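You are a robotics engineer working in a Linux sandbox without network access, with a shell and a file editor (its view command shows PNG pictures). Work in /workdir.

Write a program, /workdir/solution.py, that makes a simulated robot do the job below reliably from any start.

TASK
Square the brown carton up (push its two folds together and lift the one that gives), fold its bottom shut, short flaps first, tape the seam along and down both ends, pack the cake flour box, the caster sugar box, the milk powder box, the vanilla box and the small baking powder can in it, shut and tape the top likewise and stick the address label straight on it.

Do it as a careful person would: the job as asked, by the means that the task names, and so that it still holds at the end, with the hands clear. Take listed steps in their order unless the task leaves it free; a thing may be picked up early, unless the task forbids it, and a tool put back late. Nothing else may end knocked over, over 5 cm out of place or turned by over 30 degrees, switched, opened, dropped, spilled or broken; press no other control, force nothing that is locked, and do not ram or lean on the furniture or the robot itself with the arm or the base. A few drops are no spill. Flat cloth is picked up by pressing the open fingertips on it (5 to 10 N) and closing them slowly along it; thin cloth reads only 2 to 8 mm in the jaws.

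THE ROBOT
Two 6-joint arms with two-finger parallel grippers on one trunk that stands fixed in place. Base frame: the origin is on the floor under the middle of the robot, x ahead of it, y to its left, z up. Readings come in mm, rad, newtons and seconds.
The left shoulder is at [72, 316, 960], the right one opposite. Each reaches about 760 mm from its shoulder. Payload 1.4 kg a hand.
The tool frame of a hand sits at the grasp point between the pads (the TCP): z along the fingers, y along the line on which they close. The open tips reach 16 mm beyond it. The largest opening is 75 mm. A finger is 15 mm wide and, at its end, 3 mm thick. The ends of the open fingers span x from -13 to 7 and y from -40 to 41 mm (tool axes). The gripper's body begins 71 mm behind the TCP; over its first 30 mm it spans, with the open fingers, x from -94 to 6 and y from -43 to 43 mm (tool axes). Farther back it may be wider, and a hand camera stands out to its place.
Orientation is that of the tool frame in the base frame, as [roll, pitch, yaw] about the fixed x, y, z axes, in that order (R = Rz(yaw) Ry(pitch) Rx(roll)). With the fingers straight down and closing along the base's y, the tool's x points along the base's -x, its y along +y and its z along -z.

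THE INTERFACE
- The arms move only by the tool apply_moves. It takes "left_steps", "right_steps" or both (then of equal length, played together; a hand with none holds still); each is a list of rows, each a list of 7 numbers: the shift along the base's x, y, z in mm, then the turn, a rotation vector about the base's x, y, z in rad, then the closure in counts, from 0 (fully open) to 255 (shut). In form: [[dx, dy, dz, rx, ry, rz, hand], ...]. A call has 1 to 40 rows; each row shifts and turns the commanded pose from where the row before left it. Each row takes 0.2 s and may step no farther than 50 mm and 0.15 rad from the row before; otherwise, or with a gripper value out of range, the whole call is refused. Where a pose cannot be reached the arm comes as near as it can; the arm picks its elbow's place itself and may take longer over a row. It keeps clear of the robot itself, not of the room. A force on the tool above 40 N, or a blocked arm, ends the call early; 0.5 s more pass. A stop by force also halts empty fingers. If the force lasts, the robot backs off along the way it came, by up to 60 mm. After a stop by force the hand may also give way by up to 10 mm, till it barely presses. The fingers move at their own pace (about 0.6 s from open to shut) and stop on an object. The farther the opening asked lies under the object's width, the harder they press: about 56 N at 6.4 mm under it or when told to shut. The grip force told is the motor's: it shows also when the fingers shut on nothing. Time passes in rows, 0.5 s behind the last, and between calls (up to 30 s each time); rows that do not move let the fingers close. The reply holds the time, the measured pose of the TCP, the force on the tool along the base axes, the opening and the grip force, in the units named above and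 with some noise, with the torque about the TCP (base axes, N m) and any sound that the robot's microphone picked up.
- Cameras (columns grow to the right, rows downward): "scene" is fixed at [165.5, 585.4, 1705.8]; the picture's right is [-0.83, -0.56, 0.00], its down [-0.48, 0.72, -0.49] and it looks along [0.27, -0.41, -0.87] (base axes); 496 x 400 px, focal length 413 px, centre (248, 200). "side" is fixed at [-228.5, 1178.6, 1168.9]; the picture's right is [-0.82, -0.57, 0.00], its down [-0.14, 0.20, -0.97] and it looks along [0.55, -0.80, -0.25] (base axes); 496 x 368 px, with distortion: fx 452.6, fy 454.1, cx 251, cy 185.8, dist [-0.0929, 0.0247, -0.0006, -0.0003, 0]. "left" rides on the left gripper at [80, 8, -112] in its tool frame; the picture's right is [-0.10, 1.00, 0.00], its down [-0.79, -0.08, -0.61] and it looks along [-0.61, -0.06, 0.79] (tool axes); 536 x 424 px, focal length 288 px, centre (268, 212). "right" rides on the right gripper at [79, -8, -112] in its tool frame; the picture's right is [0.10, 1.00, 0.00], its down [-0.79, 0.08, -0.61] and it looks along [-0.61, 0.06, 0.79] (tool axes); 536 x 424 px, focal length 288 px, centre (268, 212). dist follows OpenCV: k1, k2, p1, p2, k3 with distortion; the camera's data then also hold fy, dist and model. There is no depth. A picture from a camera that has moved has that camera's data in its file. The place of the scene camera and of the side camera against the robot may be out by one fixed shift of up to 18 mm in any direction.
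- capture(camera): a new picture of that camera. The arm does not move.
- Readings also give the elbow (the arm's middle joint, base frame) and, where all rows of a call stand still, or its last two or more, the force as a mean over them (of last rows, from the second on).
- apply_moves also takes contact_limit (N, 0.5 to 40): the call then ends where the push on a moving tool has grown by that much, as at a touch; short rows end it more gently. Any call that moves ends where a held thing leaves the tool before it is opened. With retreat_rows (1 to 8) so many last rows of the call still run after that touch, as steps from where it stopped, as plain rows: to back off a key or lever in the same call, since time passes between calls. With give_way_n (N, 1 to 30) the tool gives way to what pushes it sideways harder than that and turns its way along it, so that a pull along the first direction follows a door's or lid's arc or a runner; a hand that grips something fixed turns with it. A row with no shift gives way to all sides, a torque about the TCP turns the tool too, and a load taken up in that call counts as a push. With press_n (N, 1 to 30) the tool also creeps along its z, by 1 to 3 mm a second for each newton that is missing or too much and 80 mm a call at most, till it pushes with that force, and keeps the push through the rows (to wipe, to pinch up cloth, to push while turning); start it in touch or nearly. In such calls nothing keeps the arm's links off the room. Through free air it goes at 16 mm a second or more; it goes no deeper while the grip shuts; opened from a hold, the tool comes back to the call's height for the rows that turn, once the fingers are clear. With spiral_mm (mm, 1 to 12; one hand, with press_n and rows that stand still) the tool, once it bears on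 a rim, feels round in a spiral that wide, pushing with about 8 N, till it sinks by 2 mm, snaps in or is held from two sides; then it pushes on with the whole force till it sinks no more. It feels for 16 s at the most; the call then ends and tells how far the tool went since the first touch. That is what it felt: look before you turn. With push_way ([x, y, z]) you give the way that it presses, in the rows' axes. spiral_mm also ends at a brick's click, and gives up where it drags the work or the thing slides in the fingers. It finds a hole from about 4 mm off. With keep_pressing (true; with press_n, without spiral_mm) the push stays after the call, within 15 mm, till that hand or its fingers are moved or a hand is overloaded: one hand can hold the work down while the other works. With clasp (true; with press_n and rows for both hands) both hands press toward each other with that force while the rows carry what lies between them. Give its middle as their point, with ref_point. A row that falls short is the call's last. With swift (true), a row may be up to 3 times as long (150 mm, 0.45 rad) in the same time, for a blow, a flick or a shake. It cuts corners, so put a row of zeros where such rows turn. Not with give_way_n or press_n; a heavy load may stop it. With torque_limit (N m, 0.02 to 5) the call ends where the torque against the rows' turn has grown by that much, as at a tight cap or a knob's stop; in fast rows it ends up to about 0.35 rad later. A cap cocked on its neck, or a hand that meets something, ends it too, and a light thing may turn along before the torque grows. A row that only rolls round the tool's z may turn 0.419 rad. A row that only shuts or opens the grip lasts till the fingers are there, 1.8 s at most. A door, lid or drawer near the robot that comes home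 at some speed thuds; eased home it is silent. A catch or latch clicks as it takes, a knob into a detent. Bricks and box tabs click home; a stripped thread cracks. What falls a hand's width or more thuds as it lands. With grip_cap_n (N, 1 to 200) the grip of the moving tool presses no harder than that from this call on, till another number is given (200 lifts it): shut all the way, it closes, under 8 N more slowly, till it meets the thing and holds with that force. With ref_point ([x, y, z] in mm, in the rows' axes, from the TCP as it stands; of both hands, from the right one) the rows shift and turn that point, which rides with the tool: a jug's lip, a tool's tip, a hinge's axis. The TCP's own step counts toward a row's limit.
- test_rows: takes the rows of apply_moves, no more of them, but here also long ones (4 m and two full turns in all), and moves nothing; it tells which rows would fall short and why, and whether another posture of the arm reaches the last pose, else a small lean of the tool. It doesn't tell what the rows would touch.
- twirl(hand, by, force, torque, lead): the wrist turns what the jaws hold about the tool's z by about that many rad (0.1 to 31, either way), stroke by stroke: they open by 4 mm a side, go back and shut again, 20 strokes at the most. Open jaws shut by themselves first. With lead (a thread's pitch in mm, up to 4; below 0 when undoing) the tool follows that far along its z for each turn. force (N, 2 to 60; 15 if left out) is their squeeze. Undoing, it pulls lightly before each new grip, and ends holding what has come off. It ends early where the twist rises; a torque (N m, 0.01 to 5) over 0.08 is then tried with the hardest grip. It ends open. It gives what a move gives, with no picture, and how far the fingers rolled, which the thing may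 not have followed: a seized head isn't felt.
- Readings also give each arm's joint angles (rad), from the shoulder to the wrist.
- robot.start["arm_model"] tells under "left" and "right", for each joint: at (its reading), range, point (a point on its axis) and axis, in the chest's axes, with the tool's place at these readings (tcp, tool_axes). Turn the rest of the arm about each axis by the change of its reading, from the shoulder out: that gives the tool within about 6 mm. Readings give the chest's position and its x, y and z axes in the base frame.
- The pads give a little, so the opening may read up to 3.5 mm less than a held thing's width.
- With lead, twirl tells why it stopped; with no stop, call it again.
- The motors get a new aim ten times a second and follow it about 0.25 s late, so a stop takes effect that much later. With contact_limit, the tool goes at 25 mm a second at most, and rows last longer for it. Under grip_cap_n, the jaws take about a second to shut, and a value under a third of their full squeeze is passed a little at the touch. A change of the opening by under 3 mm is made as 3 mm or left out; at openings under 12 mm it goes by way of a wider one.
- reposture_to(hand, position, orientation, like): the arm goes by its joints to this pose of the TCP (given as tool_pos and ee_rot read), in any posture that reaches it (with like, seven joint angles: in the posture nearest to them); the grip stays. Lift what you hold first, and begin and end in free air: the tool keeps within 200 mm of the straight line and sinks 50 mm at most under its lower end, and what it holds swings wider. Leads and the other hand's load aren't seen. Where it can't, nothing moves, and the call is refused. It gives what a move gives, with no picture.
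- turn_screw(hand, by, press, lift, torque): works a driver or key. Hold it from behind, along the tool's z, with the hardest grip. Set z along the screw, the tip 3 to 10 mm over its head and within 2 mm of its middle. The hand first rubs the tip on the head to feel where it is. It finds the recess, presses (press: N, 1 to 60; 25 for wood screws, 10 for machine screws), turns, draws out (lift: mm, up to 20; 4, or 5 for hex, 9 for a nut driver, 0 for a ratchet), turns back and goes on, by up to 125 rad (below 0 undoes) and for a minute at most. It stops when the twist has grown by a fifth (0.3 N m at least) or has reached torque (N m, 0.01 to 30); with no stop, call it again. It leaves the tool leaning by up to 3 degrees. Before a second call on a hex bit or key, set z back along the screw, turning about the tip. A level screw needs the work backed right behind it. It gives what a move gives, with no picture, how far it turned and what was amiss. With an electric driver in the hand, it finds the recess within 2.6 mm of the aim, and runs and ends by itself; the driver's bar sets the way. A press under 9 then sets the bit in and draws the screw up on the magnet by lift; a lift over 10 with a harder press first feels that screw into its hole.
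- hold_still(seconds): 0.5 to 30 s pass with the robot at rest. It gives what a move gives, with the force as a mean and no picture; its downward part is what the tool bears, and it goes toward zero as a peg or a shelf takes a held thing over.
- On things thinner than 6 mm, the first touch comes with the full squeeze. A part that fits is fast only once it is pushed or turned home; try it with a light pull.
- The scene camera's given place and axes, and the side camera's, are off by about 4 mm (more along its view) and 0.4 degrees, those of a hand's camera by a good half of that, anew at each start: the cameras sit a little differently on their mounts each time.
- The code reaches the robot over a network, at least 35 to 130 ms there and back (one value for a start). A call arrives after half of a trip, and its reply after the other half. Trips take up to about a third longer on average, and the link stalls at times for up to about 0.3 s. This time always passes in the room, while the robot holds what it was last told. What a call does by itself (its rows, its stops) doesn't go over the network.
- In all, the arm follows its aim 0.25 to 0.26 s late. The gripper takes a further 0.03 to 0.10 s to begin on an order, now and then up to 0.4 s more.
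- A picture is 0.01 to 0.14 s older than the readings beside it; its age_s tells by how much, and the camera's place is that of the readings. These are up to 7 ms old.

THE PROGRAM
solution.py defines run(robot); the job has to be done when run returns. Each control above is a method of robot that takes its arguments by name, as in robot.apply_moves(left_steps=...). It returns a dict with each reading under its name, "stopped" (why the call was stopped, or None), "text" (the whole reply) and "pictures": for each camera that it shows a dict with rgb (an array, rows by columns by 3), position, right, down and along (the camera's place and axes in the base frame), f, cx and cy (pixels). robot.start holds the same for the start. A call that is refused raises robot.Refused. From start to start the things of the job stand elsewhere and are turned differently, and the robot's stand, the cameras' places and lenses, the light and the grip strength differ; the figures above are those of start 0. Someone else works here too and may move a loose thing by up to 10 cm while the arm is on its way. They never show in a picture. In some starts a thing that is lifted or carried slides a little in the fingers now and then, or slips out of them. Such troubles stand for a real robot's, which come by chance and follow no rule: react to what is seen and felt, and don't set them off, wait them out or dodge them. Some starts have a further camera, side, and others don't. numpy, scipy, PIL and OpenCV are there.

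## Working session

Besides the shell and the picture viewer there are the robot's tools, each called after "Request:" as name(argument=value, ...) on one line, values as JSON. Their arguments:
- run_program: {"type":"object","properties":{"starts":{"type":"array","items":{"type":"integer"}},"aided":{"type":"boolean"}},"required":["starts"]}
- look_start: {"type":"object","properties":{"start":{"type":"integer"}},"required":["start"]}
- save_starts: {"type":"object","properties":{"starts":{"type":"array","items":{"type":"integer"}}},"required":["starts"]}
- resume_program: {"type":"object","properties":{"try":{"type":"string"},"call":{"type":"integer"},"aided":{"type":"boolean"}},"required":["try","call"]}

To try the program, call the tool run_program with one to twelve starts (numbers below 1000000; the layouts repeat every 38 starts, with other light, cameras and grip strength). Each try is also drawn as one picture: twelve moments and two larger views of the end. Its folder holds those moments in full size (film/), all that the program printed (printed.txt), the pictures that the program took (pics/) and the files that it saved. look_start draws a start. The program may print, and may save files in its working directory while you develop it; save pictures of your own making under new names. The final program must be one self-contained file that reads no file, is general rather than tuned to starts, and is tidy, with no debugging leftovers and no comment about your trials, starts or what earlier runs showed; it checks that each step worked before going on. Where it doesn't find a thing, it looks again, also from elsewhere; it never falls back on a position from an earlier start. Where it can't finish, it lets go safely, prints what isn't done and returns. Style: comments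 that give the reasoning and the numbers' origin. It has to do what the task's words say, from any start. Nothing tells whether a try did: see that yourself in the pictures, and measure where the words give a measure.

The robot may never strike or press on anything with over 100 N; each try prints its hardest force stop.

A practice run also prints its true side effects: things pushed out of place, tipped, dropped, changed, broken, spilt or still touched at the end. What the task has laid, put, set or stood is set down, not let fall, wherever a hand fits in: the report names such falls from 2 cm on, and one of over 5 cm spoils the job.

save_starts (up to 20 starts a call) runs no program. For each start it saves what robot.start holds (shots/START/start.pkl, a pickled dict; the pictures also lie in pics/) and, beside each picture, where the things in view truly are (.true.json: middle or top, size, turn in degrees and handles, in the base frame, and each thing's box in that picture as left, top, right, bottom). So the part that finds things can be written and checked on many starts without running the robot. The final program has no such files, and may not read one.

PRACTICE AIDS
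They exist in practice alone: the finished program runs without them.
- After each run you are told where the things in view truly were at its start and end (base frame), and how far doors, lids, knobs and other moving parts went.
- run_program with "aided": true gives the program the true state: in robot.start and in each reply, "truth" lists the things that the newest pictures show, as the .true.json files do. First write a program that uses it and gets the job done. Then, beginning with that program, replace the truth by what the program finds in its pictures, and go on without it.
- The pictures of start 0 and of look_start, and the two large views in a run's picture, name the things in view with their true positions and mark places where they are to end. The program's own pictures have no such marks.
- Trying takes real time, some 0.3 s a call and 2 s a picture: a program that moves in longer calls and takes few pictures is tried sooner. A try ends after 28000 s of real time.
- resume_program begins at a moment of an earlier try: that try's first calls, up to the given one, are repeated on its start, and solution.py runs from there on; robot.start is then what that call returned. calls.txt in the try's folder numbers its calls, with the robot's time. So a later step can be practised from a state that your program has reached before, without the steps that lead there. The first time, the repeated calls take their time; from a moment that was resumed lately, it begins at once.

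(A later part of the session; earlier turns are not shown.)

```bash
cd /workdir && grep -A1 "^   c " runs/086_start*/log.txt | grep "   c " | cut -c15-190; cat src/b_robot.py
```

```text
115/log.txt:   c 536 pack:9 [37. 31. 35.] d(3,-0,-1) yaw-7.2 tilt0 
115/log.txt:   c 832 act:3 [35. 40.] d(2,0,1) r(-0,1,-0.0) sk0 0,0,-0,-0 the carton is not where it was
118/log.txt:   c 148 crease:16 [36. 45.] d(1,-1,-3) r(-0,-0,-0.1) sk-0 -13,-9,3,-5 the carton is not where it was
118/log.txt:   c 169 crease:16 [47.] d(2,-1,-3) r(-0,1,-0.0) sk-0 -14,-10,1,-4 
118/log.txt:   c 555 pack:9 [2.] d(-62,-19,-1) yaw-88.2 tilt0 the baking powder can is not where it was
118/log.txt:   c 572 pack:9 [18. 39.] d(-29,-4,-1) yaw79.8 tilt0 the baking powder can is not where it was
118/log.txt:   c 586 pack:9 [50.] d(2,1,-2) yaw85.8 tilt0 
118/log.txt:   c 709 crease:16 [37. 34. 46.] d(2,-2,-3) r(-0,-0,-0.0) sk-0 -9,-7,2,-5 the carton is not where it was
123/log.txt:   c 608 crease:16 [38. 32. 34.] d(4,3,-4) r(-0,-0,-0.2) sk-0 -10,-7,1,-7 
127/log.txt:   c 417 pack:9 [20. 54.] d(-0,0,-1) yaw0.2 tilt0 the cake flour box is not where it was
127/log.txt:   c 489 stow:1 [24. 33.] d(2,2,2) r(-0,-0,-0.3) sk0 1,-2,1,0 the carton is not where it was
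127/log.txt:   c 540 pack:9 [47.] d(1,-0,-0) yaw87.3 tilt0 
127/log.txt:   c 604 crease:11 [35. 20. 19.] d(5,0,-0) r(0,-0,-0.1) sk0 -11,0,2,-6 
127/log.txt:   c 609 crease:16 [43. 41. 57.] d(5,0,-0) r(0,-0,-0.1) sk0 -2,-0,2,-6 the carton is not where it was
127/log.txt:   c 757 act:3 [43. 17. 49.] d(3,1,-0) r(-1,0,-0.4) sk1 0,0,-0,-0 the carton is not where it was
131/log.txt:   c 425 pack:9 [33. 51.] d(-0,-4,-1) yaw2.4 tilt0 the cake flour box is not where it was
131/log.txt:   c 601 crease:11 [34. 17. 18.] d(3,0,-1) r(0,-1,0.1) sk-0 -11,1,3,-3 
136/log.txt:   c 596 crease:11 [32. 19. 18.] d(1,1,-3) r(1,0,0.4) sk-0 -9,-0,2,-5 
141/log.txt:   c 553 pack:9 [43. 28. 19.] d(2,1,-1) yaw-87.9 tilt0 
141/log.txt:   c 846 lay_label:7 [11.] d(-1,3,-1) r(0,-1,0.2) sk-0 0,0,-0,-0 the carton is not where it was
146/log.txt:   c 266 act:3 [34. 47.] d(1,3,-3) r(-0,1,0.2) sk-0 0,-0,-0,-0 the carton is not where it was
146/log.txt:   c 512 pack:9 [46.] d(1,-1,-3) yaw-83.5 tilt0 
146/log.txt:   c 635 crease:16 [44. 40. 38.] d(2,1,-3) r(-0,0,-0.6) sk-0 -10,-7,1,-6 
146/log.txt:   c 839 act:3 [31. 28. 39.] d(-0,1,-1) r(-1,-2,-0.3) sk-0 0,0,-0,? the carton is not where it was
# ----------------------------------------------------------------------------------------------
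# Moving the soft arms to true poses.
# ----------------------------------------------------------------------------------------------
# A joint comes to rest this far behind its command, and farther for each N m that it bears; and it
# sags by so much whichever way it came (rad, fitted to some 400 free moves).
FRICTION_LAG, LAG_BY_LOAD = np.radians([[0.39, 0.52, 0.31, 0.74, 0.65, 0.74], [0, 0.07, 0.13, 0.33, 0.6, 0.5]])
JOINT_SAG = np.radians([0, 0.13, 0.2, 0.1, 0, 0])
# Motor torque for each radian of lag (N m), from the lag under known loads.
STIFFNESS = vec(80, 80, 80, 10, 10, 10)
# Give of the gears between a motor and its link (rad for each N m), from bundle-adjusted pictures.
GEAR_GIVE = np.radians([0.04, 0.04, 0.04, 0.35, 0.8, 0.5])
OPEN, SHUT = 0, 255


def jaws(width):
    """The closure in counts for an opening in mm."""
    return int(round(255 * (1 - np.clip(width, 0, 75) / 75)))


class Arm:
    """What is known of one arm: how its true joints differ from the read ones, and its command."""

    def __init__(self, hand, reading):
        self.hand = hand
        self.offset = np.zeros(6)    # true minus read joint angles, found from pictures
        self.give = GEAR_GIVE.copy()
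        self.mount = np.zeros(6)     # error of the camera's stated place (mm) and turn (rad), tool axes
        self.bias = np.zeros(6)      # lag that friction and load don't explain, learnt at the place of work
        self.way = np.zeros(6)       # the direction in which each joint moved last
        self.load = (0.0, np.zeros(3))    # weight (N) in the hand and its centre in tool axes
        self.held = None             # its shape, as balls in tool axes
        self.push = np.zeros(3)      # force (N) that it is to exert
        self.touch = vec(-3, 0, 16)  # the point, in tool axes, with which it does so
        self.grip = jaws(reading[hand + "_grip_width"])
        self.read(reading)
        self.command = self.read_pose
        self.astray = False          # whether the robot has changed the command to one that it does not tell
        self.aim = self.pose()

    def read(self, reading):
        h = self.hand
        self.read_pose = (vec(*reading[h + "_tool_pos"]), Rotation.from_euler("xyz", reading[h + "_ee_rot"]).as_matrix())
        self.q = joints_for(h, *self.read_pose)[0]
        self.force = vec(*reading.get(h + "_mean force", reading[h + "_contact_force"]))
        self.width = reading[h + "_grip_width"]

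    def load_torque(self, q):
        return torques(self.hand, q, -self.load[0] * Z, self.load[1]) - torques(self.hand, q, self.push, self.touch)

    def true_minus_read(self, q):
        return self.offset + self.give * (own_weight(self.hand, q) + self.load_torque(q))

    def pose(self):
        """The true pose of the tool."""
        return pose_at(self.hand, self.q + self.true_minus_read(self.q))

    def point(self, in_tool):
        p, R = self.pose()
        return p + R @ in_tool

    def reading_for(self, pose):
        """The joint readings at which the tool truly has this pose."""
        q = joints_for(self.hand, *pose)[0]
        return q - self.true_minus_read(q)

    def room(self, pose):
        return joints_for(self.hand, *pose[:2], self.offset)[1]

    def balls(self, q=None):
        return arm_balls(self.hand, joints_for(self.hand, *self.aim)[0] if q is None else q, self.width, self.held)

    def command_for(self, q):
        """The pose to command for these joint readings."""
        load = self.load_torque(q)
        friction = FRICTION_LAG + LAG_BY_LOAD * np.abs(own_weight(self.hand, q) + load)
        q = q + self.bias + self.way * friction - JOINT_SAG - load / STIFFNESS
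        return pose_at(self.hand, np.clip(q, *(JOINT_RANGE + [0.01, -0.01]).T))


def row(a, b):
    """The row that leads from one command (point, axes, closure) to the next."""
    return [*map(float, b[0] - a[0]), *map(float, rotvec(b[1] @ a[1].T)), int(round(b[2]))]


def between(a, b, t):
    return a[0] + (b[0] - a[0]) * t, turned(rotvec(b[1] @ a[1].T) * t) @ a[1]


def distance(a, b):
    return max(np.linalg.norm(a[0] - b[0]), 250 * np.linalg.norm(rotvec(a[1] @ b[1].T)))


def spaced(way, count=None):
    """Evenly spaced postures along a way through joint space, some 30 mm apart unless a count is given."""
    gone = np.r_[0, np.cumsum(np.linalg.norm(np.diff(way, axis=0) * JOINT_LEVER, axis=1) + 1e-6)]
    at = np.linspace(0, gone[-1], 1 + (count or int(gone[-1] / 30) + 1))[1:]
    return np.column_stack([np.interp(at, gone, joint) for joint in np.transpose(way)])


class Robot:
    """Both arms, moved along true poses."""

    def __init__(self, link):
        self.link = link
        self.arm = {hand: Arm(hand, link.start) for hand in SIDE}
        self.reading = link.start
        self.room = Room()
        self.heard = ""

    def call(self, control, **arguments):
        try:
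            self.reading = control(**arguments)
        except self.link.Refused as refusal:
            for arm in self.arm.values():
                arm.aim = arm.pose()
            raise Trouble(f"the robot refused a move ({refusal})") from None
        for arm in self.arm.values():
            arm.read(self.reading)
        self.heard += "".join(re.findall("heard:.*", self.reading["text"]))

    def send(self, commands, **options):
        """Play up to 40 commands, each a row, for one hand or both."""
        rows = {hand + "_steps": list(map(row, [self.arm[hand].command, *steps], steps)) for hand, steps in commands.items()}
        self.call(self.link.apply_moves, **rows, **options)
        stopped, short = self.reading["stopped"], re.search(r"out of reach.*?row (\d+)", self.reading["text"])
        for hand, steps in commands.items():
            arm = self.arm[hand]
            if short:
                # The command then ends somewhere within the row that fell short.
                last = int(short[1])
                arm.command, arm.aim, arm.astray = between(*[arm.command, *steps][last - 1:last + 1], 0.5), arm.pose(), True
            else:
                arm.command = steps[-1][:2]
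            arm.grip = steps[-1][2]
        for arm in self.arm.values() if stopped else ():
            # The robot has then set both commands to the poses that it measured.
            arm.command, arm.aim, arm.push, arm.astray = arm.read_pose, arm.pose(), 0 * Z, True
        require(not stopped and not short, stopped or "a move fell short")

    def restate(self, arm):
        """Rows only add to the command; to know it again, give it outright, for the place where the hand is."""
        p, R = arm.command_for(arm.reading_for(arm.aim))
        self.call(self.link.reposture_to, hand=arm.hand, position=p.tolist(),
                  orientation=Rotation.from_matrix(R).as_euler("xyz").tolist(), like=list(self.reading[arm.hand + "_joint angles"]))
        arm.command, arm.astray = (p, R), False

    def follow(self, paths, speed=150.0, wait=0, **options):
        """Lead the hands through their lists of waypoints (of equal length) in straight lines.

        A waypoint is a pose, to which the force that the hand is to exert and then its closure may
        be added. speed is in mm/s, a radian of turn counting as 250 mm. wait rows stand still at the end.
        """
        points = {hand: [] for hand in paths}
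        last = {hand: (*self.arm[hand].aim, self.arm[hand].push, self.arm[hand].grip) for hand in paths}
        for step in zip(*paths.values()):
            far = max(distance(point, last[hand]) for hand, point in zip(paths, step))
            count = max(1, int(np.ceil(far / min(0.2 * speed, 32.0) - 0.1)))
            for hand, point in zip(paths, step):
                a, b = last[hand], (*point, *last[hand][len(point):])
                points[hand] += [(*between(a, b, t), a[2] + (b[2] - a[2]) * t, a[3] + (b[3] - a[3]) * t)
                                 for t in np.arange(1, count + 1) / count]
                last[hand] = b
        for hand in paths:
            for point in points[hand]:
                if self.arm[hand].room(point[:2]) < -0.03:
                    raise Trouble(f"the {hand} arm cannot reach {np.round(point[0])}")
        commands = {}
        for hand in paths:
            arm = self.arm[hand]
            turning_point = arm.reading_for(arm.aim)
            commands[hand] = []
            for p, R, push, grip in points[hand] + points[hand][-1:] * wait:
                arm.aim, arm.push = (p, R), push
                q = arm.reading_for(arm.aim)
                # The allowance for friction swings over as a joint turns back, within 0.4 degrees.
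                arm.way = np.clip(arm.way + (q - turning_point) / 0.0035, -1, 1)
                turning_point = q
                commands[hand].append((*arm.command_for(q), grip))
        self.play(commands, **options)

    def play(self, commands, **options):
        """Send commanded poses (and closures), splitting steps over the limits of 50 mm and 0.15 rad."""
        steps = {hand: [self.arm[hand].command] for hand in commands}
        for ends in zip(*commands.values()):
            starts = [steps[hand][-1] for hand in commands]
            parts = int(max(max(np.linalg.norm(b[0] - a[0]) / 49, np.linalg.norm(rotvec(b[1] @ a[1].T)) / 0.148)
                            for a, b in zip(starts, ends))) + 1
            for hand, a, b in zip(commands, starts, ends):
                steps[hand] += [(*between(a, b, (k + 1) / parts), (*b, self.arm[hand].grip)[2]) for k in range(parts)]
        for first in range(1, max(map(len, steps.values())), 40):
            self.send({hand: steps[hand][first:first + 40] for hand in steps}, **options)

    def lead(self, hand, *waypoints, **options):
        self.follow({hand: waypoints}, **options)

    def lead_both(self, *stages, **options):
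        """Each stage holds a waypoint for either hand."""
        self.follow({hand: [stage[hand] for stage in stages] for hand in SIDE}, **options)

    def shift(self, hand, by, **options):
        self.lead(hand, shifted(self.arm[hand].aim, by), **options)

    def swing(self, goals, **options):
        """Turn all joints evenly to the goals, which keeps them within their ranges."""
        ways = {hand: np.linspace(*(joints_for(hand, *end)[0] for end in (self.arm[hand].aim, goal)), 7)[1:]
                for hand, goal in goals.items()}
        self.follow({hand: [pose_at(hand, q) for q in way] for hand, way in ways.items()}, **options)

    def travel(self, goals, speed=220.0, **options):
        """Take hands to their goals by free ways: together if they stay apart, else one after the other."""
        goals = {hand: goal for hand, goal in goals.items() if distance(goal, self.arm[hand].aim) > 0.5}
        for hand in goals:
            self.arm[hand].bias = np.zeros(6)
        if len(goals) == 2:
            ways = {hand: self.room.route(self.arm[hand], goal, None) for hand, goal in goals.items()}
            count = max(len(spaced(way)) for way in ways.values())
            ways = {hand: spaced(way, count) for hand, way in ways.items()}
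            apart = [apartness(self.arm[LEFT].balls(a), self.arm[RIGHT].balls(b)) for a, b in zip(ways[LEFT], ways[RIGHT])]
            if min(apart) >= min(35, apart[0] - 2, apart[-1] - 2):
                return self.follow({hand: [pose_at(hand, q) for q in way] for hand, way in ways.items()}, speed, **options)
        # The hand whose goal lies farther from the other hand goes first.
        for hand in sorted(goals, key=lambda h: -apartness(self.arm[h].balls(joints_for(h, *goals[h][:2])[0]), self.arm[OTHER[h]].balls())):
            way = spaced(self.room.route(self.arm[hand], goals[hand], self.arm[OTHER[hand]].balls()))
            self.follow({hand: [pose_at(hand, q) for q in way]}, speed, **options)

    def settle(self, *hands, within=1.5, tries=3):
        """In free air: nudge the joints that friction has left off their aim."""
        for _ in range(tries):
            commands = {}
            for hand in hands:
                arm = self.arm[hand]
                p, R = arm.pose()
                if max(np.linalg.norm(p - arm.aim[0]), 120 * np.linalg.norm(rotvec(R @ arm.aim[1].T))) < within:
                    continue
                q = arm.reading_for(arm.aim)
                error = q - arm.q
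                off = np.abs(error) > np.radians([0.1, 0.12, 0.12, 0.25, 0.25, 0.4])
                onward = off & (error * arm.way > 0)
                arm.bias = np.clip(arm.bias + np.where(onward, 0.9 * error, 0.4 * error * off), -0.04, 0.04)
                arm.way = np.where(off & ~onward, 0.8 * np.sign(error), arm.way)
                commands[hand] = [arm.command_for(q)] * 2
            if not commands:
                return
            self.play(commands)

    def catch_up(self, hands, axes, within=3.0):
        """Under load the hands trail their aims: aim beyond by what is still missing along these axes."""
        arms = [self.arm[hand] for hand in hands]
        goals = [arm.aim[0] + arm.aim[1] @ arm.touch for arm in arms]
        for _ in range(2):
            missing = np.array([(goal - arm.point(arm.touch)) * axes for goal, arm in zip(goals, arms)])
            if np.linalg.norm(missing, axis=1).max() > within:
                self.follow({arm.hand: [shifted(arm.aim, by)] for arm, by in zip(arms, np.clip(0.8 * missing, -12, 12))}, speed=30, wait=2)

    def relax(self):
        """Both hands at once stop pushing and stay where they are; one alone would let the other lunge."""
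        self.lead_both({hand: (*arm.pose(), 0 * Z) for hand, arm in self.arm.items()}, speed=40, wait=1)

    def grip(self, closures, wait=2, **options):
        for hand, closure in closures.items():
            self.arm[hand].grip = closure
        self.play({hand: [self.arm[hand].command] * wait for hand in closures}, **options)

    def pause(self, seconds):
        self.link.hold_still(seconds=seconds)

    def look(self, hand):
        """A picture from a hand's camera, placed by the arm's true pose."""
        arm = self.arm[hand]
        view = View(self.link.capture(camera=hand)["pictures"][hand])
        p, R = arm.read_pose
        view.hand, view.q, view.torque = hand, arm.q, own_weight(hand, arm.q) + arm.load_torque(arm.q)
        view.on_tool = R.T @ (view.p - p), R.T @ view.R
        place(view, arm)
        other = self.arm[OTHER[hand]]
        view.free = clear_of_fingers(view.rgb.shape[:2], arm.width) & clear_of(view, other.balls() + [0, 0, 0, 14])
        if arm.held is not None:
            view.free &= clear_of(view, carried(arm.held, *arm.pose()))
        return view


def place(view, arm, play=0.0):
    """Set a hand picture's pose from its joint readings; play is an extra turn of each joint."""
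    p, R = pose_at(view.hand, view.q + arm.offset + arm.give * view.torque + play)
    view.p = p + R @ (view.on_tool[0] + arm.mount[:3])
    view.R = R @ turned(arm.mount[3:]) @ view.on_tool[1]
    # How far the camera may yet be shifted and turned: by the joints' play, and by 1 mm and 0.1 degrees more.
    by_play = camera_slopes(view)[0] * PLAY_SPREAD
    view.doubt = by_play @ by_play.T + np.diag(np.repeat([1, np.radians(0.1)], 3) ** 2)


def clear_of_fingers(shape, width):
    """Where a hand's picture is not hidden by its own gripper (outlines read off such pictures)."""
    hidden = np.zeros(shape, np.uint8)
    inward = 2.0 * (75 - width) / 2
    for side in (-1, 1):
        outline = [(76 - inward, 156), (58 - inward, 172), (58 - 1.3 * inward, 300), (250 - 2.2 * inward, 300)]
        cv2.fillConvexPoly(hidden, np.int32([(268 + side * u, v) for u, v in outline]), 1)
    return hidden == 0


def clear_of(view, balls):
    hidden = np.zeros(view.free.shape, np.uint8)
    for pixel, depth, radius in zip(view.project(balls[:, :3]), (balls[:, :3] - view.p) @ view.R[:, 2], balls[:, 3]):
        if depth > radius + 20:
            cv2.circle(hidden, np.int32(pixel).tolist(), int(1.15 * view.f * radius / depth), 1, -1)
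    return hidden == 0
```

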